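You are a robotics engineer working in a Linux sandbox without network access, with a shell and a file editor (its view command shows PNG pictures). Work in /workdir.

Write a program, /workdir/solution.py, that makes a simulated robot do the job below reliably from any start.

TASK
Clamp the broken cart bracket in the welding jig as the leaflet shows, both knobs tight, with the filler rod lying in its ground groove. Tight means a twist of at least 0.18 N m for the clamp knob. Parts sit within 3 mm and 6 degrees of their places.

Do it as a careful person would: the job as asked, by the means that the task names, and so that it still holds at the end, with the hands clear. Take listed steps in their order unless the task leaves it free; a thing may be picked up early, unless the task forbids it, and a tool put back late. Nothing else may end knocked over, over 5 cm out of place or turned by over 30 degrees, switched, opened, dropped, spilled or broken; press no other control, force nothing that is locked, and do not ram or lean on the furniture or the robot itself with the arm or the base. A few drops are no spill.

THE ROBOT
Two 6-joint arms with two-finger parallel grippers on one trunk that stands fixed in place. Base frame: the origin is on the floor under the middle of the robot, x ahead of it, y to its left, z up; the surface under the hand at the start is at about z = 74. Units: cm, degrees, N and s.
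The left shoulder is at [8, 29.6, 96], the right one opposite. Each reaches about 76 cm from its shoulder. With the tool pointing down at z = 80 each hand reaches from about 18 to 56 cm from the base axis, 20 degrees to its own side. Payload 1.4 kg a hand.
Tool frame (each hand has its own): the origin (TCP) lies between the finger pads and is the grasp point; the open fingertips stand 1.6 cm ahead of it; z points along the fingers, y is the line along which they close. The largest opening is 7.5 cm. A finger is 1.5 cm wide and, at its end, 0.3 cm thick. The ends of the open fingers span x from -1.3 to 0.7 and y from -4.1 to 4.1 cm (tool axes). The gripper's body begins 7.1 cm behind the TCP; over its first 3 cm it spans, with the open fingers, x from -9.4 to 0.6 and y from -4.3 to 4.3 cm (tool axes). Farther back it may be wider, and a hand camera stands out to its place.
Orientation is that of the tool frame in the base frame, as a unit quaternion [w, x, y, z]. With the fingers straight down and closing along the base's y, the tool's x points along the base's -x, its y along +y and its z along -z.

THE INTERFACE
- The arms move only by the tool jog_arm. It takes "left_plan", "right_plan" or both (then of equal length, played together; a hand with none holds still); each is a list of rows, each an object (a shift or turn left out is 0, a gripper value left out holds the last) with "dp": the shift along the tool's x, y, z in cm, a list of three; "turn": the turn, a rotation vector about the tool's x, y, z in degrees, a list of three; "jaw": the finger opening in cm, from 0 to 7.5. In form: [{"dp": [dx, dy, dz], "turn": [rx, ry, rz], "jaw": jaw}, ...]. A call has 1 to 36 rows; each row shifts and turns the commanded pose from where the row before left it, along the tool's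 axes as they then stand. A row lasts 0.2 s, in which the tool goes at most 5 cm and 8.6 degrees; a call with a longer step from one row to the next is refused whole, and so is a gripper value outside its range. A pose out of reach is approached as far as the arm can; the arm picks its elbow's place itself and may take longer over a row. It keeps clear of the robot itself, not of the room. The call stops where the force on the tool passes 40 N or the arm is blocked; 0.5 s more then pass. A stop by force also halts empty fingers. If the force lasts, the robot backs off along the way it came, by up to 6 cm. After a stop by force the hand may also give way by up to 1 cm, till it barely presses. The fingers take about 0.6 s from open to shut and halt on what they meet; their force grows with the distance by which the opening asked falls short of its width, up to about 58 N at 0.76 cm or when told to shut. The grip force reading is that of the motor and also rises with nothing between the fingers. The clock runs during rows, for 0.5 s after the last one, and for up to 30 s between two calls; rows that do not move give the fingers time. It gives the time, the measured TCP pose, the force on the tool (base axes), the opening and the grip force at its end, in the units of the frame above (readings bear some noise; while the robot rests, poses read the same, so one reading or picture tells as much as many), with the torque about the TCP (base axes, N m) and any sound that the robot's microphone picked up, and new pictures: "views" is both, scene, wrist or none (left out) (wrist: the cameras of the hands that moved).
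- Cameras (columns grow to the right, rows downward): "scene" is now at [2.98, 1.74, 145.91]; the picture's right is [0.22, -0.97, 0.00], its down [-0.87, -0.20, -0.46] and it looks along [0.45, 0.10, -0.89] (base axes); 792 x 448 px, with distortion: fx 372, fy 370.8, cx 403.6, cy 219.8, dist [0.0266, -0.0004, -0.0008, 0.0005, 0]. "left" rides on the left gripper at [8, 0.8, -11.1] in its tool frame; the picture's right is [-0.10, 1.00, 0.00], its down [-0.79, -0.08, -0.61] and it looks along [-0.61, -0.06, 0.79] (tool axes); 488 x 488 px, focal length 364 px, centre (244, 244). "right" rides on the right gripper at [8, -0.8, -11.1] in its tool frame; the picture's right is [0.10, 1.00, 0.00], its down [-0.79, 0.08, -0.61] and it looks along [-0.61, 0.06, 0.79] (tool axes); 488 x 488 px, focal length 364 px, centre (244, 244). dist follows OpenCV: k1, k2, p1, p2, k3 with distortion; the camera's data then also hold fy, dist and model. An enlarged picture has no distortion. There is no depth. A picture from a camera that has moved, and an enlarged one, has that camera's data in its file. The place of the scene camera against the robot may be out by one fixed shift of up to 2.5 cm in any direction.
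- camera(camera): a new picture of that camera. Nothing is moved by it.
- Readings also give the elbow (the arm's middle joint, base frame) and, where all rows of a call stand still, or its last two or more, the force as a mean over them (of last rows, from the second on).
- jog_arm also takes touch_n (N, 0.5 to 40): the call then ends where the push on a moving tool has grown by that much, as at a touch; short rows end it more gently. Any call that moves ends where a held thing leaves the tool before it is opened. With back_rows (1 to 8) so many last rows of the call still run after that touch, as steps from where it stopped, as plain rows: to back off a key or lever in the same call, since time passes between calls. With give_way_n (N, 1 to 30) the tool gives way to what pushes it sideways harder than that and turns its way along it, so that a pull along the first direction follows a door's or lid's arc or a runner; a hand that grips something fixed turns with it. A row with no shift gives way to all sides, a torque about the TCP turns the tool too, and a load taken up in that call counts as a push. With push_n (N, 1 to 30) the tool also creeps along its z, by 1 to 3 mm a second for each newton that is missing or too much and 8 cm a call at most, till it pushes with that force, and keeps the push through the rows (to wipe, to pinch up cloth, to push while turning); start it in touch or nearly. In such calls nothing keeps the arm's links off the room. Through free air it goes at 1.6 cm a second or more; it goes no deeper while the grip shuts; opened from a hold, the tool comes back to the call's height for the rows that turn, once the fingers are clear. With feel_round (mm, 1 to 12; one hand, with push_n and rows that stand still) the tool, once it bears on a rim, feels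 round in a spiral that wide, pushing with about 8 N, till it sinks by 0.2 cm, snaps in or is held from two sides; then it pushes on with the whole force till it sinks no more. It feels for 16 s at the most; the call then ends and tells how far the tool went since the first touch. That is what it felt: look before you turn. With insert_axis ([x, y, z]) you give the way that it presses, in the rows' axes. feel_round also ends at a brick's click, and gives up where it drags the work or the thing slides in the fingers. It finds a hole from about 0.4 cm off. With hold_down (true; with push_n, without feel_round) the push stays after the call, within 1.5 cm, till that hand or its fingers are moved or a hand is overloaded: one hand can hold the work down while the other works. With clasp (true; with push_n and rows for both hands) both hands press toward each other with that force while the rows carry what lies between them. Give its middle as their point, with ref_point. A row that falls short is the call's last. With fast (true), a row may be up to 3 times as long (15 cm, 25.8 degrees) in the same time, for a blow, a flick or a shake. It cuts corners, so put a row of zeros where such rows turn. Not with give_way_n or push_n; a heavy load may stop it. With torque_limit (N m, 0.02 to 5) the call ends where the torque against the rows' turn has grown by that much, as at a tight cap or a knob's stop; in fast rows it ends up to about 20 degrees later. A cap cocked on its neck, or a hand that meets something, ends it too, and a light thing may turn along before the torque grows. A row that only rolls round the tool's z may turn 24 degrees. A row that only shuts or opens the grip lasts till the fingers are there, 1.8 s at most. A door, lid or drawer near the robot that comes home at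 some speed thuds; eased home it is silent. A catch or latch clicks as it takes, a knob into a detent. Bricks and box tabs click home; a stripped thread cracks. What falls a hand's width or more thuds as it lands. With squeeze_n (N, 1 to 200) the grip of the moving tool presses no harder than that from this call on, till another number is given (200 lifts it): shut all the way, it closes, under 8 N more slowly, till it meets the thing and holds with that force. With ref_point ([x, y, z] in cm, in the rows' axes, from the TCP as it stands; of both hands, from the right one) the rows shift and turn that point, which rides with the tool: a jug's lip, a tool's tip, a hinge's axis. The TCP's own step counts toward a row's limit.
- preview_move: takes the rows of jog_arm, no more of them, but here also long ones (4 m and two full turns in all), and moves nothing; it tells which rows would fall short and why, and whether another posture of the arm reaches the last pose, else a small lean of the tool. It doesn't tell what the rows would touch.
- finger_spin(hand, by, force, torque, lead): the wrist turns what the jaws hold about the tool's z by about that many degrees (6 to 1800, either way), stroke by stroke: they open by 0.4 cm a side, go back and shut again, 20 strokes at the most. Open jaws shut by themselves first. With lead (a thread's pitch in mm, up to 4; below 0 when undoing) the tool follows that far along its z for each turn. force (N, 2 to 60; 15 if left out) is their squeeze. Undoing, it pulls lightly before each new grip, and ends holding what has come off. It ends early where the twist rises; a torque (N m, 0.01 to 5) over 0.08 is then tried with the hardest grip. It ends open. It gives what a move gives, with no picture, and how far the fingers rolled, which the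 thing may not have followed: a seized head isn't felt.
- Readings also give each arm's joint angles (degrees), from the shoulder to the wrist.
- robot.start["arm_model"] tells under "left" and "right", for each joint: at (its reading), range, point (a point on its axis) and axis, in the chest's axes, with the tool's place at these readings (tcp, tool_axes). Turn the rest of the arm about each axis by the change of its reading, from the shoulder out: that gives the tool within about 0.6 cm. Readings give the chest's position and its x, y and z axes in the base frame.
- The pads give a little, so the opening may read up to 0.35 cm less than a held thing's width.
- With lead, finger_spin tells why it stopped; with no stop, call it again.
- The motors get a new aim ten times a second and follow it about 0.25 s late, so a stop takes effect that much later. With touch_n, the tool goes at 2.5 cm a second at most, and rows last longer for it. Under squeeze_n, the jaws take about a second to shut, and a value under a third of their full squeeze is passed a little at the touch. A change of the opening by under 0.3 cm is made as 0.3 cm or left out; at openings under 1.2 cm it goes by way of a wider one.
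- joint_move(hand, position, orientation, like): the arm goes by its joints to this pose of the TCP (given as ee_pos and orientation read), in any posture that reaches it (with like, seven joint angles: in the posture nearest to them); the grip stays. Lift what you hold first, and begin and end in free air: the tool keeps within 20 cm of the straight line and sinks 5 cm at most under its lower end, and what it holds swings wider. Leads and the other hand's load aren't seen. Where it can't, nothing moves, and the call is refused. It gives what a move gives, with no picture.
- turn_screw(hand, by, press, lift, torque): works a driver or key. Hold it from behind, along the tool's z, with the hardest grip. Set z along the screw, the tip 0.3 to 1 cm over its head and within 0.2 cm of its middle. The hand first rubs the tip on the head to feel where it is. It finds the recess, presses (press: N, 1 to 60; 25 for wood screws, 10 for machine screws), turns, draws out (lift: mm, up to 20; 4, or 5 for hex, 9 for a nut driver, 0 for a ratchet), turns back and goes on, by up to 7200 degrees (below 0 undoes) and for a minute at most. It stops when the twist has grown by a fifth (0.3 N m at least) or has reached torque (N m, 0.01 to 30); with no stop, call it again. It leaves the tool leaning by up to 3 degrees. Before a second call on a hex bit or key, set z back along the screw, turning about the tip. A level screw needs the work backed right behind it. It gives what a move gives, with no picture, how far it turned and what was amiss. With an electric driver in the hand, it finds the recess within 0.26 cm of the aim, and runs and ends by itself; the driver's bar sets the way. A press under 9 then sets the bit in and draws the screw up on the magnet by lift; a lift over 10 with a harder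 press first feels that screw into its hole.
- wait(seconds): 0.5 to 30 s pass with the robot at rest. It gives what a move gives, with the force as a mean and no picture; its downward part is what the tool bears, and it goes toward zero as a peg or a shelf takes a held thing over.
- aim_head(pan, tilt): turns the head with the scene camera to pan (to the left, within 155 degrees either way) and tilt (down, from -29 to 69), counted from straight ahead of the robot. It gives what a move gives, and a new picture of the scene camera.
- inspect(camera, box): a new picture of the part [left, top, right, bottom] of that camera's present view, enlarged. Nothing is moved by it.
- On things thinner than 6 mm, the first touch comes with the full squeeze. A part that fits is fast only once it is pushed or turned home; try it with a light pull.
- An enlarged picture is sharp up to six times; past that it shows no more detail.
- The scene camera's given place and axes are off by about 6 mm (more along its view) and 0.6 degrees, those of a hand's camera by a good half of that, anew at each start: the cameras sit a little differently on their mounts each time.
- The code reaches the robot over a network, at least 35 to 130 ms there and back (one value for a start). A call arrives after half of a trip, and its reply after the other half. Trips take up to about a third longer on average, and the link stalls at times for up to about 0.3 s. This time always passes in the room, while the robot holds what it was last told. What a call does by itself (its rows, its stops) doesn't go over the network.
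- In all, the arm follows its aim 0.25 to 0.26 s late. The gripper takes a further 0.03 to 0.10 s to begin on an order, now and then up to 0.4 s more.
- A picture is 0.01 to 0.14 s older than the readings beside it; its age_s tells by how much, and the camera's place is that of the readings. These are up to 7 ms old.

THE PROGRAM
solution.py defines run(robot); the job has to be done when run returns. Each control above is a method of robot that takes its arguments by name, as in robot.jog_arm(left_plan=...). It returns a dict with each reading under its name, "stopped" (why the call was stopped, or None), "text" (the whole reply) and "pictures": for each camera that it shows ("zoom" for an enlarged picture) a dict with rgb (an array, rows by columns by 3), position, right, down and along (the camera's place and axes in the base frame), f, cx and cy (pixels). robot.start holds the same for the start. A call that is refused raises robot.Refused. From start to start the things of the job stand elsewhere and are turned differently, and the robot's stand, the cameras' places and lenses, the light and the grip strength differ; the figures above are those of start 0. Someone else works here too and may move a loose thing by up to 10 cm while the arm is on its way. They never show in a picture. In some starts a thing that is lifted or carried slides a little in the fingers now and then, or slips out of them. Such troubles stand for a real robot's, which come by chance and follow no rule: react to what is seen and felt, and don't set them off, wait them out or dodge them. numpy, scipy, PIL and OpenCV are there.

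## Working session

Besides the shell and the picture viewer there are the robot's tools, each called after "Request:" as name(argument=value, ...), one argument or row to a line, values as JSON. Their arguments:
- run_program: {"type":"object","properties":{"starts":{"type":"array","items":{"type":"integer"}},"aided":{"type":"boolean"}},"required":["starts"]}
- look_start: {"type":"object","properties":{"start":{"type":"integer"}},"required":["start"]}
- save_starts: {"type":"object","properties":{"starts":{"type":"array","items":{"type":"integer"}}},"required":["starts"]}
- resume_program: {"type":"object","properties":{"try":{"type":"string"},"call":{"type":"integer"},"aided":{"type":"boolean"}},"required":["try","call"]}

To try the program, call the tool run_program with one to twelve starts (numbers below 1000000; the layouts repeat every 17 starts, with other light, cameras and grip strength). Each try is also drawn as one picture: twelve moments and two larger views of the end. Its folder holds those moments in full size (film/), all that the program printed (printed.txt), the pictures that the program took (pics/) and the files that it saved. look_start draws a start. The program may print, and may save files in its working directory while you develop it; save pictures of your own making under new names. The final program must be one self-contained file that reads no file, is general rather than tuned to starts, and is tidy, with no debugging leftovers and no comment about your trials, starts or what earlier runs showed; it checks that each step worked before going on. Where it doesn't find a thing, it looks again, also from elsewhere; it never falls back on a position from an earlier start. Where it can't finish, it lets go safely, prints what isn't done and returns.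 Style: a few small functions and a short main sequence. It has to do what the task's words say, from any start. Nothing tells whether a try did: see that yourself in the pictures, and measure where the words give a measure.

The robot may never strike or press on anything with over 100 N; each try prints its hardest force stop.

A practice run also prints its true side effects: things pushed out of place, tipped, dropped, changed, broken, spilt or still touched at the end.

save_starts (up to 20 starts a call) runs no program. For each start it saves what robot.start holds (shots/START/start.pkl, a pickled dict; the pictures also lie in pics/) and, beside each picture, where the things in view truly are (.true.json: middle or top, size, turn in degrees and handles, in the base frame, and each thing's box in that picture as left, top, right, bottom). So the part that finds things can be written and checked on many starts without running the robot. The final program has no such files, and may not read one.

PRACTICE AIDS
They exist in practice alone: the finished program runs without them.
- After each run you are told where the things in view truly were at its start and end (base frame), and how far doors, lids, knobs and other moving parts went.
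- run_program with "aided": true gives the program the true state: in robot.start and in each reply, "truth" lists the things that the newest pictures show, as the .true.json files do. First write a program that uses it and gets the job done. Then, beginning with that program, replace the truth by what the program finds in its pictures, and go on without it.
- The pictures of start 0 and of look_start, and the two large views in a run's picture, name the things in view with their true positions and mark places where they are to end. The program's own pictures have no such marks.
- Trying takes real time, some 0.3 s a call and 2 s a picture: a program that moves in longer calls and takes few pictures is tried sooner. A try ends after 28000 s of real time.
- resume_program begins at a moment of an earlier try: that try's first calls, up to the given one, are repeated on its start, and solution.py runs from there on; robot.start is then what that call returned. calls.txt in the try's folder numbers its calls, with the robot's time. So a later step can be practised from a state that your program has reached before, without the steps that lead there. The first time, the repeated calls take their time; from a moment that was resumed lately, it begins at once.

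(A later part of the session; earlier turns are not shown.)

```bash
cd /workdir && cat src/f_*.py src/g_*.py
```

```text
# ---------------------------------------------------------------- the arms

UPPER_ARM, FOREARM = 26.4, 25.22
ERROR_SPREAD = np.r_[1.5, 1.2, 1.2, 4, 1.5, 1.5, 0.15, 0.25, 0.3, 0.3, 0.5, 0.5, 0.1, 2, 2, 1, 0.1, 0.1, 0.1]


def posture(side, T):
    """For tool poses: the joints' places and axes, and how many cm (or 5 degrees) are left to a limit."""
    x, z = T[..., :3, 0], T[..., :3, 2]
    base = np.broadcast_to([6.0, 30.0 * side, 96.0], x.shape)
    hand = T[..., :3, 3] - 16.63 * z - 4.4 * x
    out = unit((hand - base) * [1, 1, 0])
    across = np.cross(UP, out)
    link = unit(z - across * (z * across).sum(-1, keepdims=True))
    swivel = np.cross(across, link)
    shoulder, wrist = base + 2 * out, hand - 7.4 * link
    span, line = norm(wrist - shoulder)[..., None], unit(wrist - shoulder)
    along = np.minimum((UPPER_ARM ** 2 - FOREARM ** 2 + span ** 2) / (2 * span), UPPER_ARM)
    elbow = shoulder + along * line + np.sqrt(np.maximum(UPPER_ARM ** 2 - along ** 2, 0)) * np.cross(line, across)

    def angle(a, b, axis):
        return np.degrees(np.arctan2((np.cross(a, b) * axis).sum(-1), (a * b).sum(-1)))

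    spare = np.min([UPPER_ARM + FOREARM - span[..., 0],
                    (88 - abs(angle(wrist - elbow, link, across) - 13.76)) / 5,
                    (88 - abs(angle(link, z, swivel))) / 5,
                    (118 - abs(angle(swivel, x, z))) / 5], axis=0)
    places = np.stack([base, shoulder, elbow, wrist, hand, hand], -2)
    return places, np.stack([0 * x + UP, across, across, across, swivel, z], -2), spare


class Arm:
    """One arm. Its readings are off by errors that it learns from pictures; `pose` is the corrected one."""

    def __init__(self, robot, name):
        self.robot, self.name, self.side = robot, name, SIDE[name]
        self.base = np.array([6.0, 30.0 * self.side, 96.0])
        self.home = tool((22, 32 * self.side, 107), -25 * self.side, 36)
        self.mount = camera_pose({"position": [8.05, 0.78 * self.side, -11.05],
                                  "right": [-0.0975 * self.side, 0.9952, 0],
                                  "down": [-0.787, -0.0771 * self.side, -0.612],
                                  "along": [-0.609, -0.0597 * self.side, 0.7908]})
        self.lens = robot.camera(camera=name)["pictures"][name]
        self.errors, self.sightings = np.zeros(len(ERROR_SPREAD)), []
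        self.note(robot.start)
        self.aim, self.load = self.read, None

    def note(self, reply):
        w, x, y, z = reply[self.name + "_orientation"]
        self.read = pose(reply[self.name + "_ee_pos"], Rotation.from_quat([x, y, z, w]).as_matrix())
        self.opening = reply[self.name + "_width"]
        self.force = np.array(reply[self.name + "_wrist_force"])
        self.moment = np.array(reply[self.name + "_moment"])
        return reply

    @property
    def pose(self):
        return self.truly(self.read)[0]

    def truly(self, read, point=np.zeros(3)):
        """The true pose for a read one, and how a point that rides with the tool moves with each error.

        The errors are an offset of each joint, the sag of the middle joints, a motion of the base
        and a shift of the tool.
        """
        offsets, sag, base, shift = np.split(self.errors, [6, 10, 16])
        places, axes, _ = posture(self.side, read)
        loads = (np.cross(apply(read, np.array([-3.0, 0, -9])) - places, -UP) * axes).sum(1)[1:5] / 10
        error = pose(places[0] + base[3:], rot(base[:3])) @ pose(-places[0])
        for place, axis, turn in zip(places, axes, offsets + np.r_[0, sag * loads, 0]):
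            error = error @ pose(place, rot(turn * axis)) @ pose(-place)
        places, axes = np.vstack([places, places[[0, 0, 0]]]), np.vstack([axes, np.eye(3)])
        turns = np.c_[axes, np.radians(np.cross(axes, point - places))]
        shifts = np.c_[np.zeros((6, 3)), np.vstack([np.eye(3), read[:3, :3].T])]
        return error @ read @ pose(shift), np.vstack([turns[:6], turns[1:5] * loads[:, None], turns[6:], shifts]).T

    def reading_for(self, target):
        read = target
        for _ in range(3):
            read = read @ inv(self.truly(read)[0]) @ target
        return read

    def spare(self, targets):
        """About how much reach is left at each of these true poses."""
        reads = np.array(targets)
        for _ in range(2):
            places, axes, _ = posture(self.side, reads)
            reads = pose(-self.errors[13:16]) @ np.array(targets)
            for k in range(6):
                R = Rotation.from_rotvec(-self.errors[k] * axes[:, k], degrees=True).as_matrix()
                reads[:, :3, 3] -= places[:, k]
                reads[:, :3] = R @ reads[:, :3]
                reads[:, :3, 3] += places[:, k]
        return posture(self.side, reads)[2]

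    def learn(self, seen, known, information):
        """Take into account that a thing at a known pose showed at another."""
        weight = np.linalg.inv(np.linalg.inv(information / 10 + 0.01 * np.eye(6)) + spread(0.15, 0.08))
        self.sightings.append((self.read, inv(self.pose) @ seen, known, weight))
        for _ in range(3 if len(self.sightings) < 6 else 1):
            curvature, pull = np.diag(ERROR_SPREAD ** -2), -self.errors / ERROR_SPREAD ** 2
            for read, relative, known, weight in self.sightings:
                true, slopes = self.truly(read, known[:3, 3])
                curvature = curvature + slopes.T @ weight @ slopes
                pull = pull + slopes.T @ weight @ motion_between(true @ relative, known)
            self.errors = self.errors + np.linalg.solve(curvature, pull)

    def look(self, point=None, width=None):
        """A picture from the hand: the whole of it, or a part this wide around a point."""
        camera = self.pose @ self.mount
        if point is None:
            picture = self.robot.camera(camera=self.name)["pictures"][self.name]
        else:
            picture = enlarge(self.robot, self.name, View(self.lens, camera), point, width)
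        view = View(picture, camera)
        view.screen = (fingers(self.opening) + PALM).at(self.pose)
        return view

    def viewpoint(self, point, yaw, tilt, distance):
        """The tool pose from which the hand's camera sees a point clear of the fingers."""
        T = tool((0, 0, 0), yaw, tilt)
        return pose(point - apply(T @ self.mount, distance * unit(UP - Y / 4))) @ T

    def reaches(self, aims):
        """Whether the arm can go through these read poses."""
        rows = rows_through([self.read, *aims[:-1:1 + len(aims) // 30], aims[-1]])
        return "short" not in self.robot.preview_move(**{self.name + "_plan": rows})["text"]

    def follow(self, aims, rest=1, jaw=None, **options):
        """Lead the arm's aim through these read poses, a row each, and let it rest for some rows."""
        aims = [self.aim, *aims] + [(aims or [self.aim])[-1]] * rest
        rows = rows_through(aims)
        if jaw is not None:
            rows[0]["jaw"] = float(np.clip(jaw, 0, 7.5))
        for first in range(0, len(rows), 36):
            reply = self.note(self.robot.jog_arm(**{self.name + "_plan": rows[first:first + 36]}, **options))
            if self.load and ("left the tool" in (reply["stopped"] or "") or self.opening < 0.2):
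                DBG('   DROP', self.load.kind, self.opening, tool_numbers(self.pose))
                self.load.pose, self.load, self.aim = self.pose @ self.load.hold, None, self.read
                raise Trouble("a part slipped out of the fingers")
            if reply["stopped"] or "out of reach" in reply["text"]:
                DBG('   short', [l for l in reply["text"].split(chr(10)) if 'row' in l], motion_between(self.read, aims[-1]))
                self.aim = self.read
                return False
        self.aim = aims[-1]
        return True

    def way(self, targets, pace=1.0):
        """The aims that lead through these true poses; where they are out of reach, they bend toward the shoulder."""
        ends = [self.read] + [self.reading_for(T) for T in targets]
        aims = [aim for A, B in zip(ends, ends[1:]) for aim in path_between(A, B, pace)]
        for aim in aims[:-1]:
            inward = 0.2 * unit((self.base - aim[:3, 3]) * [1, 1, 0])
            while posture(self.side, aim)[2] < min(0.6, posture(self.side, pose(inward) @ aim)[2]):
                aim[:3, 3] += inward
        return aims

    def move(self, *targets, pace=1.0, **options):
        self.aim = self.read
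        return self.follow(self.way(targets, pace), **options)

    def nudge(self, target, origin=None, pace=0.3, **options):
        """Move the aim by as much as lies between two true poses; the first is the hand's if left out."""
        start = self.read if origin is None else self.reading_for(origin)
        end = moved(self.aim, motion_between(start, self.reading_for(target)))
        return self.follow(path_between(self.aim, end, pace), **options)

    def grip(self, opening, **options):
        self.load = None
        self.follow([], jaw=opening, **options)


def rows_through(poses):
    steps = [inv(A) @ B for A, B in zip(poses, poses[1:])]
    return [{"dp": step[:3, 3].tolist(), "turn": rotvec(step[:3, :3]).tolist()} for step in steps]


def path_between(A, B, pace=1.0):
    """Tool poses from A to B that keep a held thing level, a row apart."""
    a, b = tool_numbers(A), tool_numbers(B)
    count = int(max(norm((b - a)[:3]) / 3.2, norm((b - a)[3:]) / 5.5) / pace) + 1
    shares = np.linspace(0, 1, count + 1)[1:]
    shares -= np.sin(2 * np.pi * shares) / 20
    return [tool(n[:3], *n[3:]) for n in a + shares[:, None] * (b - a)]
# ---------------------------------------------------------------- the bench

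class Thing:
    """A part or a holder. `pose` is where it was last, and `seen` whether it is known to be there now.

    `seat` is the holder and the slot that it is in, `hold` its pose in the frame of the tool that
    has it, and `failed` the arms and grasps with which moving it has gone wrong.
    """

    def __init__(self, kind, seat=None):
        self.kind, self.shape, self.seat = kind, SHAPES[kind], seat
        self.pose, self.seen, self.placed = None, False, False
        self.hold, self.failed = None, []

    def astray(self):
        """Whether it may have fallen or rolled, so that only a close look tells how it lies."""
        if self.pose is None or self.seat or self.placed:
            return False
        return self.kind in ("pin", "rod") or self.pose[2, 2] < 0.99 or self.pose[2, 3] > TABLE + 0.3


class Bench:
    """The robot and what it knows of the jig, the parts and the table."""

    def __init__(self, robot):
        self.robot = robot
        self.arms = [Arm(robot, name) for name in SIDE]
        self.jig, self.head, self.head_error = None, None, np.eye(4)
        self.table, self.clutter, self.once_bare = None, None, False
        self.things = [Thing(kind) for kind in ("block", "heel", "strap", "strap", "round", "square", "knob", "knob")]
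        for kind, (content, slots) in HOLDERS.items():
            holder = Thing(kind)
            self.things += [holder] + [Thing(content, (holder, slot)) for slot in slots]

    def other(self, arm):
        return self.arms[arm is self.arms[0]]

    def look(self, point, width):
        """A picture from the head of what lies within this width around a point."""
        picture = enlarge(self.robot, "scene", self.head, np.asarray(point, float), width)
        return View(picture, self.head_error @ camera_pose(picture))

    def overview(self):
        corners = self.head.pixels(np.array([[x, y, TABLE] for x in (16, 84) for y in (-56, 56)]))
        low, high = np.maximum(corners.min(0), 0), np.minimum(corners.max(0), self.head.size)
        views = []
        for tile in itertools.product((0, 0.47), repeat=2):
            corner = low + tile * (high - low)
            box = [int(n) for n in (*corner, *(corner + 0.53 * (high - low)))]
            picture = self.robot.inspect(camera="scene", box=box)["pictures"]["zoom"]
            views.append(View(picture, self.head_error @ camera_pose(picture)))
        return Overview(views)

    def find_jig(self):
        """Find the jig, and put the head camera's pose right by it."""
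        for pan, tilt in ((0, 58), (8, 54), (-8, 62)):
            self.head = View(self.robot.aim_head(pan=pan, tilt=tilt)["pictures"]["scene"])
            overview, shape = self.overview(), SHAPES["jig"]
            guesses = [T for spot in overview.spots(overview.masks["grey"], 8)
                       for _, T in search(shape, 360, self.head, spot, 6)[:2]]
            fits = [fit(shape, T, overview.views, spread([0.5, 0.5, 4], [1, 1, 1.5]), 0.8) for T in guesses]
            seen, score, _ = max(fits, key=lambda result: result[1], default=(None, 0, None))
            if score > 0.55:
                seen, _, _ = fit(shape, seen, [self.look(seen[:3, 3] + 2 * UP, 19)], spread(0.5, 1))
                self.jig = flat(*seen[:2, 3], TABLE, heading(seen))
                self.head_error = self.jig @ inv(seen)
                self.head.camera = self.head_error @ self.head.camera
                return
        raise Trouble("the jig was not found")

    def survey(self):
        """Find the loose things, where they were or else anywhere on the table."""
        self.table = self.overview()
        self.once_bare |= self.table.bare
        loose = [thing for thing in self.things if not thing.placed and not thing.seat]
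        for thing in loose:
            self.record(thing, None)
            if thing.pose is not None and not thing.astray():
                T, score, _ = fit(self.filled(thing), thing.pose, self.table.views, ON_TABLE)
                self.record(thing, T if score > 0.55 else None)
        for thing in loose:
            if not thing.seen and not thing.astray():
                self.record(thing, self.table.find(thing.kind, self.filled(thing), self.taken()))
        self.clutter = self.table.clutter(self.taken())

    def record(self, thing, T):
        """Note that a thing, with what is in it, was seen at a pose, or not seen."""
        for each, slot in [(thing, np.eye(4))] + [(content, content.seat[1]) for content in self.contents(thing)]:
            each.seen = T is not None
            each.pose = T @ slot if each.seen else each.pose

    def scene(self, without=None):
        """The shape of the jig and of all things that are seen."""
        return sum((t.shape.at(t.pose) for t in self.things if t.seen and t is not without), SHAPES["jig"].at(self.jig))

    def taken(self):
        return self.table.covered_by(self.scene())

    def contents(self, holder):
        return [thing for thing in self.things if thing.seat and thing.seat[0] is holder]

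    def filled(self, holder):
        return sum((thing.shape.at(thing.seat[1]) for thing in self.contents(holder)), holder.shape)

    def heights(self, without=None):
        """How high everything but this thing stands in each cell."""
        return np.maximum(self.clutter, height_map(self.scene(without)))

    def fixture(self, without=None):
        """The jig with the parts that are in it, in its own frame."""
        return sum((t.shape.at(inv(self.jig) @ t.pose) for t in self.things if t.placed and t is not without),
                   SHAPES["jig"])


def calibrate_camera(arm):
    """Find where the hand's camera sits from the fingers in its pictures."""
    covariance = spread(0.25, 0.35)
    for opening in (6.5, 4, 1.5):
        arm.grip(opening)
        view = arm.look()
        view.screen, view.size[1] = Shape(), 320
        seen, score, information = sweep(fingers(arm.opening), arm.pose, view, covariance, 0.8)
        DBG('mount', arm.name, opening, arm.opening, score, (inv(seen) @ view.camera)[:3, 3], view=view, shapes=[fingers(arm.opening).at(seen)])
        if score > 0.3:
            arm.mount = inv(seen) @ view.camera
            covariance = np.linalg.inv(np.linalg.inv(covariance) + information / 10)


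def sight_jig(bench, arm, view, distance, turns=(0,)):
    seen, score, information = sweep(bench.fixture(), bench.jig, view, spread(3, 3), distance, turns)
    DBG('jig', arm.name, score, motion_between(bench.jig, seen), view=view, shapes=[bench.fixture().at(seen)])
    if score > 0.4:
        arm.learn(seen, bench.jig, information)
    return score > 0.4


def calibrate(bench, arm):
    """Learn the arm's errors by looking at the jig from several sides."""
    middle = bench.jig[:3, 3] + 3 * UP
    sight_jig(bench, arm, arm.look(middle, 55), 10, (-6, -3, 0, 3, 6))
    for k, (yaw, tilt, distance) in enumerate(((35, 20, 36), (5, 20, 28), (80, 20, 26), (30, 35, 25))):
        arm.move(arm.viewpoint(middle, -yaw * arm.side, tilt, distance), rest=8)
        if k == 0:
            calibrate_camera(arm)
            arm.grip(7.5)
        sight_jig(bench, arm, arm.look(), 4, (-3, 0, 3))
    arm.move(arm.home, rest=4)
```

```bash
cd /workdir && cat src/h_*.py src/i_*.py
```

```text
# ---------------------------------------------------------------- planning

TALL = TABLE + 20
PINCH = np.array([-0.15, 0, 1.1])
# The hand comes to `start` in the thing's frame, where the thing spans that much, and holds it with `grasp`.
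Move = collections.namedtuple("Move", "cost thing arm start span opening grasp width end final", defaults=[None] * 9)


def surface(shape, spacing):
    """Points all over the solids of a shape."""
    points = np.vstack([a + share * (corners - a) for corners, _ in shape.solids
                        for a in corners for share in np.linspace(0, 0.5, 7)])
    points = np.vstack([shape.corners(), points])
    return points[np.unique((points / spacing).round(), axis=0, return_index=True)[1]]


def widened(heights, distance):
    size = 2 * round(distance / CELL) + 1
    return cv2.dilate(heights, cv2.getStructuringElement(cv2.MORPH_ELLIPSE, (size, size)))


def sample(heights, poses, points):
    """For each pose and each of its points: the point's height, and the height of what stands there."""
    places = poses[:, :3, :3] @ points.T + poses[:, :3, 3:]
    cells = [np.clip(((places[:, k] - CORNER[k]) / CELL + 0.5).astype(int), 0, heights.shape[k] - 1) for k in (0, 1)]
    return places[:, 2], heights[cells[0], cells[1]]


def room(heights, poses, points):
    return np.subtract(*sample(heights, poses, points)).min(1)


def shifted(poses, shifts):
    poses = poses.copy()
    poses[:, :3, 3] += shifts
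    return poses


BODY = surface(PALM + CAMERA_BOX, 3)
TIPS = {s: surface(finger, 0.7) for s, finger in FINGERS.items()}


def finger_room(heights, tools, openings):
    return np.minimum(*(room(heights, shifted(tools, s * np.c_[openings] / 2 * tools[:, :3, 1]), tips)
                        for s, tips in TIPS.items()))


def centred(tools, shape):
    """Tool poses shifted to the middle of what lies between their fingers, and its width; inf if the palm hits."""
    x, y, z = ((shape.edges[::2, :3] - tools[:, None, :3, 3]) @ tools[:, :3, :3]).T
    between = (z < 1.7) & (x < 0.7) & (x > 0.728 * z - 2)
    low, high = np.where(between, y, 9).min(0), np.where(between, y, -9).max(0)
    hit = ((z < -4.5) & (x < 1.2) | (z < -8.5)).any(0) | (high < low)
    return shifted(tools, np.c_[low + high] / 2 * tools[:, :3, 1]), np.where(hit, np.inf, high - low)


def pinching(point, yaw, tilt):
    """The tool pose that pinches a point over the ground, with the fingertips a little lower."""
    T = tool((0, 0, 0), yaw, tilt)
    height = max(point[2] - 0.75, 0.05) - apply(T, FINGERS[1].corners())[:, 2].min()
    return pose((*(point - apply(T, PINCH))[:2], height)) @ T


@functools.cache
def grasps_for(kind, fallen):
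    """Tool poses in a part's frame, with their widths and prices, for each way in which it may lie."""
    rows = []
    for rest, (point, axis, price) in itertools.product(rests(kind, fallen), GRIPS[kind]):
        closing = rest[:3, :3] @ axis
        if abs(closing[2]) < 0.1:
            grasps = [inv(rest) @ pinching(apply(rest, np.array(point)), bearing(closing) + side, tilt)
                      for side in (-90, 90) for tilt in range(-40, 51, 5)]
            grasps, widths = centred(np.array(grasps), SHAPES[kind])
            rows += [(grasp, width, price) for grasp, width in zip(grasps, widths) if width < widths.min() + 0.1]
    return [np.array(column) for column in zip(*rows)]


class Planner:
    """Chooses the hand and the grasp for a thing, from what the arms reach and what stands in the way.

    A table of costs has a row for each arm and a column for each grasp.
    """

    def __init__(self, bench, thing):
        self.bench, self.thing, self.points = bench, thing, surface(thing.shape, 0.7)
        self.heights = {distance: widened(bench.heights(thing), distance) for distance in (0.25, 0.75, 1.5)}

    def costs(self, tools, widths, rises):
        """The table for these tool poses, which the hand comes down to from that much higher."""
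        table = np.full((2, len(tools)), np.inf)
        rows = np.flatnonzero((tools[:, 2, 2] < -0.17) & (abs(tools[:, 2, 1]) < 0.45) & (widths < 6.5))
        rows = rows[finger_room(self.heights[0.25], tools[rows], widths[rows] + 0.5) > -0.05]
        rows = rows[room(self.heights[0.75], tools[rows], BODY) > 0.4]
        if len(rows):
            tools, above = tools[rows], shifted(tools, np.c_[rises] * UP)[rows]
            spare = np.array([np.minimum(arm.spare(tools), arm.spare(above)) for arm in self.bench.arms])
            table[:, rows] = (np.where(spare > 0.3, 4 * np.exp(-abs(spare) / 1.5), np.inf)
                              + ((np.degrees(np.arcsin(-tools[:, 2, 0])) - 18) / 42) ** 2
                              + 0.7 * (finger_room(self.heights[0.75], tools, widths[rows] + 0.5) < -0.05)
                              + 1.0 * (room(self.heights[1.5], tools, BODY) < 1.5)
                              + 0.2 * np.maximum(20 - (tools[:, 0, :3] @ BODY.T).min(1) - tools[:, 0, 3], 0))
        return table

    def lying_costs(self, T, tools, widths):
        return self.costs(tools, widths, apply(T, self.points)[:, 2].max() + 4 - tools[:, 2, 3])

    def goal_costs(self, goal, rise):
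        turns = (0, -STROKE / 2, -STROKE) if self.thing.kind == "knob" else (0,)
        tables = [self.costs(goal @ flat(yaw=turn) @ self.grasps, self.widths, rise) for turn in turns]
        steep = abs((goal @ self.grasps)[:, 2, 0]) > 0.79
        return np.where((self.prices >= DEAR) | steep, np.inf, np.max(tables, axis=0))

    def spots(self, fallen):
        """Poses on free parts of the table in which the thing could be put down."""
        own = grown(cells_under(apply(self.thing.pose, self.points)), 2.5)
        free = (self.heights[0.25] < TABLE + 0.1) & (self.bench.table.bare | own)
        distance = cv2.distanceTransform(free.astype(np.uint8), cv2.DIST_L2, 3) * CELL
        good = (distance > 3) & (abs(CELLS - (40, 0)) < (17, 36)).all(-1)
        places = CELLS[good][np.argsort(-distance[good])]
        places = places[np.unique(places // 10, axis=0, return_index=True)[1]]
        spots = np.array([flat(*place, TABLE, yaw) @ rest for rest in rests(self.thing.kind, fallen)
                          for place in places for yaw in range(0, 360 if fallen else PERIOD.get(self.thing.kind, 360), 30)])
        return spots[sample(distance, spots, self.points)[1].min(1) > 1.5]

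    def onward(self, spots, goal_table):
        """For each spot, the table for putting the thing down there and for all the moves that follow."""
        tables = np.array([self.lying_costs(spot, spot @ self.grasps, self.widths) for spot in spots])
        ends = goal_table
        for _ in range(3):
            onward = tables + 2 + (tables + self.prices + ends).min((1, 2), keepdims=True)
            ends = np.minimum(goal_table, onward.min(0))
        return onward

    def starts(self, twist):
        """The tool poses, spans and table for taking the thing with fingers that twist it round as they close."""
        T = self.thing.pose
        tools = T @ self.grasps
        twisted = flat(yaw=twist) @ tools
        tools, spans = centred(shifted(twisted, ((tools - twisted) @ np.r_[PINCH, 1])[:, :3]), self.thing.shape.at(T))
        table = self.lying_costs(T, tools, spans + 0.5 * bool(twist)) + self.prices + abs(twist) / 10
        if twist:
            table[:, room(self.heights[0.25], tools @ np.linalg.inv(self.grasps), self.points) < -0.3] = np.inf
        for arm, grasp in self.thing.failed:
            table[self.bench.arms.index(arm)] += 2 * (abs(self.grasps - grasp).max((1, 2)) < 0.3)
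        return tools, spans, table

    def cheapest(self, twists, ends, tables, final):
        """The best move to one of these ends that the arm confirms it can reach."""
        tools, spans, starts = map(np.array, zip(*map(self.starts, twists)))
        tables = np.array(tables)
        for _ in range(40):
            totals = starts.min(0) + tables.min(0)
            side, k = np.unravel_index(totals.argmin(), totals.shape)
            arm, t, n = self.bench.arms[side], starts[:, side, k].argmin(), tables[:, side, k].argmin()
            if totals[side, k] == np.inf:
                break
            elif not confirmed(arm, tools[t, k]):
                starts[t, side, k] = np.inf
            elif not confirmed(arm, ends[n] @ self.grasps[k]):
                tables[n, side, k] = np.inf
            else:
                openings = spans[t, k] + np.array([0.7, 1.2, 1.8])
                roomy = finger_room(self.heights[0.25], tools[t, [k] * 3], openings) > -0.05
                return Move(totals[side, k], self.thing, arm, inv(self.thing.pose) @ tools[t, k], spans[t, k],
                            openings[max(roomy.sum() - 1, 0)], self.grasps[k], self.widths[k], ends[n], final)
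        return Move(np.inf)

    def plan(self, goals, rise):
        """The next move toward one of the goals: straight there, or to a spot for a new grasp."""
        fallen = self.thing.pose[2, 2] < 0.9
        self.grasps, self.widths, self.prices = grasps_for(self.thing.kind, fallen)
        tables = [self.goal_costs(goal, rise) for goal in goals]
        moves = [self.cheapest([0], goals, tables, True)]
        if moves[0].cost > 4.5:
            spots = self.spots(fallen)
            onward = self.onward(spots, np.min(tables, axis=0))
            moves.append(self.cheapest([0, -15, 15, -30, 30, -45, 45], spots, onward, False))
        return min(moves, key=lambda move: move.cost)


def confirmed(arm, T):
    """Whether the arm's own check lets it come down to a tool pose, with a little to spare toward the trunk."""
    return arm.reaches([pose((-0.8 * (T[0, 3] < 38), 0, z)) @ arm.reading_for(T) for z in (4, -0.3)])


def goal_poses(bench, kind, goal):
    """The poses of a part that fill its place, from where the fingers let go of it."""
    yaws = range(0, 36, 12) if kind == "knob" else range(0, 360, 360 if kind == "pin" else PERIOD.get(kind, 360))
    return [bench.jig @ raised(goal, RELEASE.get(kind, 0)) @ flat(yaw=yaw) for yaw in yaws]


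def travel(bench, arm, target, **options):
    """Go up, across and down to a tool pose, around what is too tall to pass over."""
    def between(T, near, far):
        out = (T[:3, 3] - arm.base) * (1, 1, 0)
        return pose(unit(out) * np.clip(norm(out), near, far) - out) @ T

    load = [apply(arm.load.hold, surface(arm.load.shape, 1))] if arm.load else []
    points = np.vstack([BODY, *(tips + 3.75 * s * Y for s, tips in TIPS.items()), *load])
    heights, routes = widened(bench.heights(arm.load), 2.5), []
    for limits in ((), (30, 54), (34, 47), (36, 40)):
        ends = [arm.pose, *(between(T, *limits) for T in (arm.pose, target) if limits), target]
        path = np.array([T for A, B in zip(ends, ends[1:]) for T in [A, *path_between(A, B, 0.5)]])
        own, under = sample(heights, path, points)
        cruise = (path[:, 2, 3] + np.where(under < TALL, under + 3 - own, -20).max(1))
        hits = ((under >= TALL) & (under > own)).any(1).sum()
        routes.append((hits, [raised(T, max(0, cruise.max() - T[2, 3])) for T in ends] + [target]))
    for hits, ends in sorted(routes, key=lambda route: route[0]):
        DBG('   travel', arm.name, tool_numbers(target), 'hits', hits, len(ends), 'cruise', ends[-2][2, 3])
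        if arm.reaches(arm.way(ends)):
            if arm.move(*ends, **options):
                return
            break
    raise Trouble(f"the {arm.name} arm did not get to where it should")
# ---------------------------------------------------------------- picking up and putting in

def locate(bench, arm, thing, expected, distance):
    """Where a thing shows from the hand, found by way of its holder if it is in one."""
    slot, shape = (thing.seat[1], bench.filled(thing.seat[0])) if thing.seat else (np.eye(4), thing.shape)
    view, turns = arm.look(), (-8, 0, 8) if distance > 1 else (0,)
    others = Shape() if thing.seat else bench.scene(thing).at(expected @ inv(thing.pose))
    seen, score, _ = sweep(shape, expected @ inv(slot), view, spread([0.7, 0.7, 3], distance / 2), distance, turns, others)
    DBG('   locate', thing.kind, score, motion_between(expected, seen @ slot), view=view, shapes=[shape.at(seen)])
    if score < 0.3:
        raise Trouble(f"the {thing.kind} is not where it was")
    if thing.seat:
        seen, _, _ = fit(thing.shape, seen @ slot, [view], spread(1, 0.05), 0.2, thing.seat[0].shape.at(seen))
    return seen


def approach(bench, arm, thing, grasp, opening):
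    """Bring the hand to a pose in a thing's frame, by sight. Gives the thing's pose."""
    seen = thing.pose
    above = apply(seen, thing.shape.corners())[:, 2].max() - apply(seen @ grasp, FINGERS[1].corners())[:, 2].min()
    travel(bench, arm, raised(seen @ grasp, above + 3), jaw=opening, rest=8)
    for distance, height in ((2.5, above + 0.7), (0.5, 0)):
        seen = locate(bench, arm, thing, seen, distance)
        arm.nudge(raised(seen @ grasp, height))
    if norm(motion_between(arm.pose, seen @ grasp)[3:]) > 0.15:
        arm.nudge(seen @ grasp)
    return seen


def pick(bench, move):
    arm, thing = move.arm, move.thing
    seen = approach(bench, arm, thing, move.start, move.opening)
    off = motion_between(np.eye(4), inv(arm.pose) @ seen @ move.start)
    thing.hold = moved(np.eye(4), off * (0, 1, 0, 1, 0, 1)) @ inv(move.grasp)
    arm.grip(0)
    DBG('   gripped', arm.opening, move.width, move.span, off, arm.force)
    if not max(move.width - 0.55, 0.2) < arm.opening < max(move.span, move.width) + 0.35:
        arm.grip(move.opening)
        raise Trouble(f"the fingers missed the {thing.kind}")
    arm.load, thing.seat = thing, None
    arm.nudge(raised(arm.pose, 3))


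def on_jig(bench, view, distance):
    """Put a picture's camera pose right by the jig in it. Gives whether the jig was seen."""
    seen, score, _ = sweep(bench.fixture(), bench.jig, view, spread(1.5, 1), distance)
    if score > 0.35:
        view.camera = bench.jig @ inv(seen) @ view.camera
    else: DBG('      NOT on jig', score, view=view, shapes=[bench.fixture().at(seen)])
    return score > 0.35


def sight_hand(bench, arm, distance=0.5):
    """The true pose of a hand over the jig, and the picture that shows it."""
    view = arm.look()
    if arm.load:
        view.screen += arm.load.shape.at(arm.pose @ arm.load.hold)
    if not (on_jig(bench, view, distance) or on_jig(bench, view, 3)):
        raise Trouble("the hand does not see the jig")
    hand = view.camera @ inv(arm.mount)
    view.screen = (fingers(arm.opening) + PALM).at(hand)
    return hand, view


def measure(bench, arm):
    """Look at a held part over the jig from both hands, to learn its hold. Gives its true pose."""
    SNAP('measure', bench, arm)
    thing = arm.load
    hand, own = sight_hand(bench, arm, 1.5)
    expected, fixture = hand @ thing.hold, bench.fixture().at(bench.jig)
    far = bench.other(arm).look(expected[:3, 3] / 2 + bench.jig[:3, 3] / 2, 20)
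    far.screen = own.screen + CAMERA_BOX.at(hand) + thing.shape.at(expected)
    views = [own, far] if on_jig(bench, far, 2.5) else [own]
    far.screen = own.screen + CAMERA_BOX.at(hand)
    seen, score = fuse(thing.shape, expected, views, spread(2.5, 0.35), 0.9, fixture)
    DBG('   measure', score, 'slid', motion_between(thing.hold, inv(hand) @ seen), 'hand', motion_between(arm.pose, hand), views=views, shapes=[fixture, thing.shape.at(seen)])
    if score < 0.4:
        raise Trouble(f"the {thing.kind} is not seen in the hand")
    thing.hold = inv(hand) @ seen
    return seen


def held_pose(bench, arm):
    return sight_hand(bench, arm)[0] @ arm.load.hold


def line_up(bench, arm, target):
    """Bring a held part to a pose over the jig. Gives its true pose."""
    thing, seen = arm.load, measure(bench, arm)
    lever = 0.5 * norm(thing.shape.corners()[:, :2]).max()
    for k in range(8):
        miss = motion_between(seen, target)
        miss[2] *= PERIOD.get(thing.kind, 360) > 90
        off = norm(miss[3:5]) + lever * np.radians(abs(miss[2]))
        DBG('      miss', miss, off)
        if off < 0.05 + 0.01 * k and abs(miss[5]) < 0.25 and norm(miss[:2]) < 0.8:
            break
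        gain = 1 if norm(miss[3:]) > 0.5 else np.r_[0.7, 0.7, 0.8, 0.8, 0.8, 0.4]
        arm.nudge(arm.pose @ thing.hold @ inv(seen) @ moved(seen, gain * miss) @ inv(thing.hold))
        seen = held_pose(bench, arm)
    return seen


def sink(arm, depth):
    """Lower the aim slowly. Gives by how much the hand stayed behind."""
    start = arm.pose
    if not arm.nudge(raised(start, -depth), start, pace=0.1):
        return np.inf
    DBG('      sink', depth, motion_between(start, arm.pose), arm.force, arm.moment)
    return depth - start[2, 3] + arm.pose[2, 3]


def lower(arm, depth):
    """Sink in small steps, by that much or till the held part bears on something; then ease off."""
    steps, lag = max(int(np.ceil(depth / 0.6)), 1), 0
    for _ in range(steps):
        lag += sink(arm, depth / steps)
        if lag > 0.55:
            break
    if 0.4 < lag < np.inf:
        sink(arm, 0.2 - lag)


def corner_first(bench, arm, over):
    """Dip a corner of the block into the pocket, slide it against the walls and level it there."""
    def tipped(inset, height, share=1):
        corner = bench.jig @ pose(apply(inv(bench.jig) @ over, arm.load.shape.corners()).min(0))
        return corner @ pose((inset, inset, height), rot([9 * share, -5 * share, 0])) @ inv(corner) @ over

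    seen = line_up(bench, arm, tipped(0.3, 0.3))
    true_to_arm = arm.pose @ arm.load.hold @ inv(seen)
    for T in (tipped(0.3, -0.3), tipped(-0.45, -0.3), tipped(-0.4, -0.7, 0)):
        arm.nudge(true_to_arm @ T @ inv(arm.load.hold), true_to_arm @ seen @ inv(arm.load.hold), pace=0.1)
        DBG('      corner', motion_between(true_to_arm @ T @ inv(arm.load.hold), arm.pose), arm.force)
        seen = T


def enter(bench, arm, goal, entry):
    """Start a held part into its place, which it meets this far over the goal. Gives how far is left."""
    kind = arm.load.kind
    hover = pose((-9 * (kind == "rod"), 0, entry + 2.5)) @ goal    # the dark rod shows only before the bright plate
    travel(bench, arm, hover @ inv(arm.load.hold), rest=8)
    if kind == "block":
        corner_first(bench, arm, raised(goal, entry))
    else:
        seen = line_up(bench, arm, raised(goal, entry + 0.4))
        sink(arm, seen[2, 3] - goal[2, 3] - max(entry - 0.7, -0.25))
    seen = held_pose(bench, arm)
    DBG('      at', motion_between(raised(goal, entry), seen))
    return seen[2, 3] - goal[2, 3]


def place(bench, arm, goal, entry):
    """Put a held part into its place, and let go once it is seen to be down."""
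    for _ in range(3):
        depth = enter(bench, arm, goal, entry)
        if depth < max(entry - 0.25, 0.3):
            lower(arm, depth + 0.1)
            seen = held_pose(bench, arm)
            DBG('      down', motion_between(goal, seen))
            if seen[2, 3] - goal[2, 3] < 0.65:
                return arm.grip(arm.opening + 0.9)
    raise Trouble(f"the {arm.load.kind} does not go in")


def put_down(bench, arm, spot):
    """Set a held thing on the table."""
    thing = arm.load
    travel(bench, arm, raised(spot, 2) @ inv(thing.hold), rest=6)
    view = arm.look()
    seen, score = fuse(thing.shape, arm.pose @ thing.hold, [view], spread(2.5, 0.35), 0.9)
    DBG('   put down', score, motion_between(thing.hold, inv(arm.pose) @ seen), view=view, shapes=[thing.shape.at(seen)])
    if score > 0.45:
        thing.hold = inv(arm.pose) @ seen
    spot = levelled(thing.kind, arm.pose @ thing.hold)
    spot = raised(spot, TABLE - apply(spot, thing.shape.corners())[:, 2].min())
    arm.nudge(raised(spot, 0.6) @ inv(thing.hold))
    lower(arm, (arm.pose @ thing.hold)[2, 3] - spot[2, 3] + 0.4)
    arm.grip(arm.opening + 1.5)
    bench.record(thing, spot)
```

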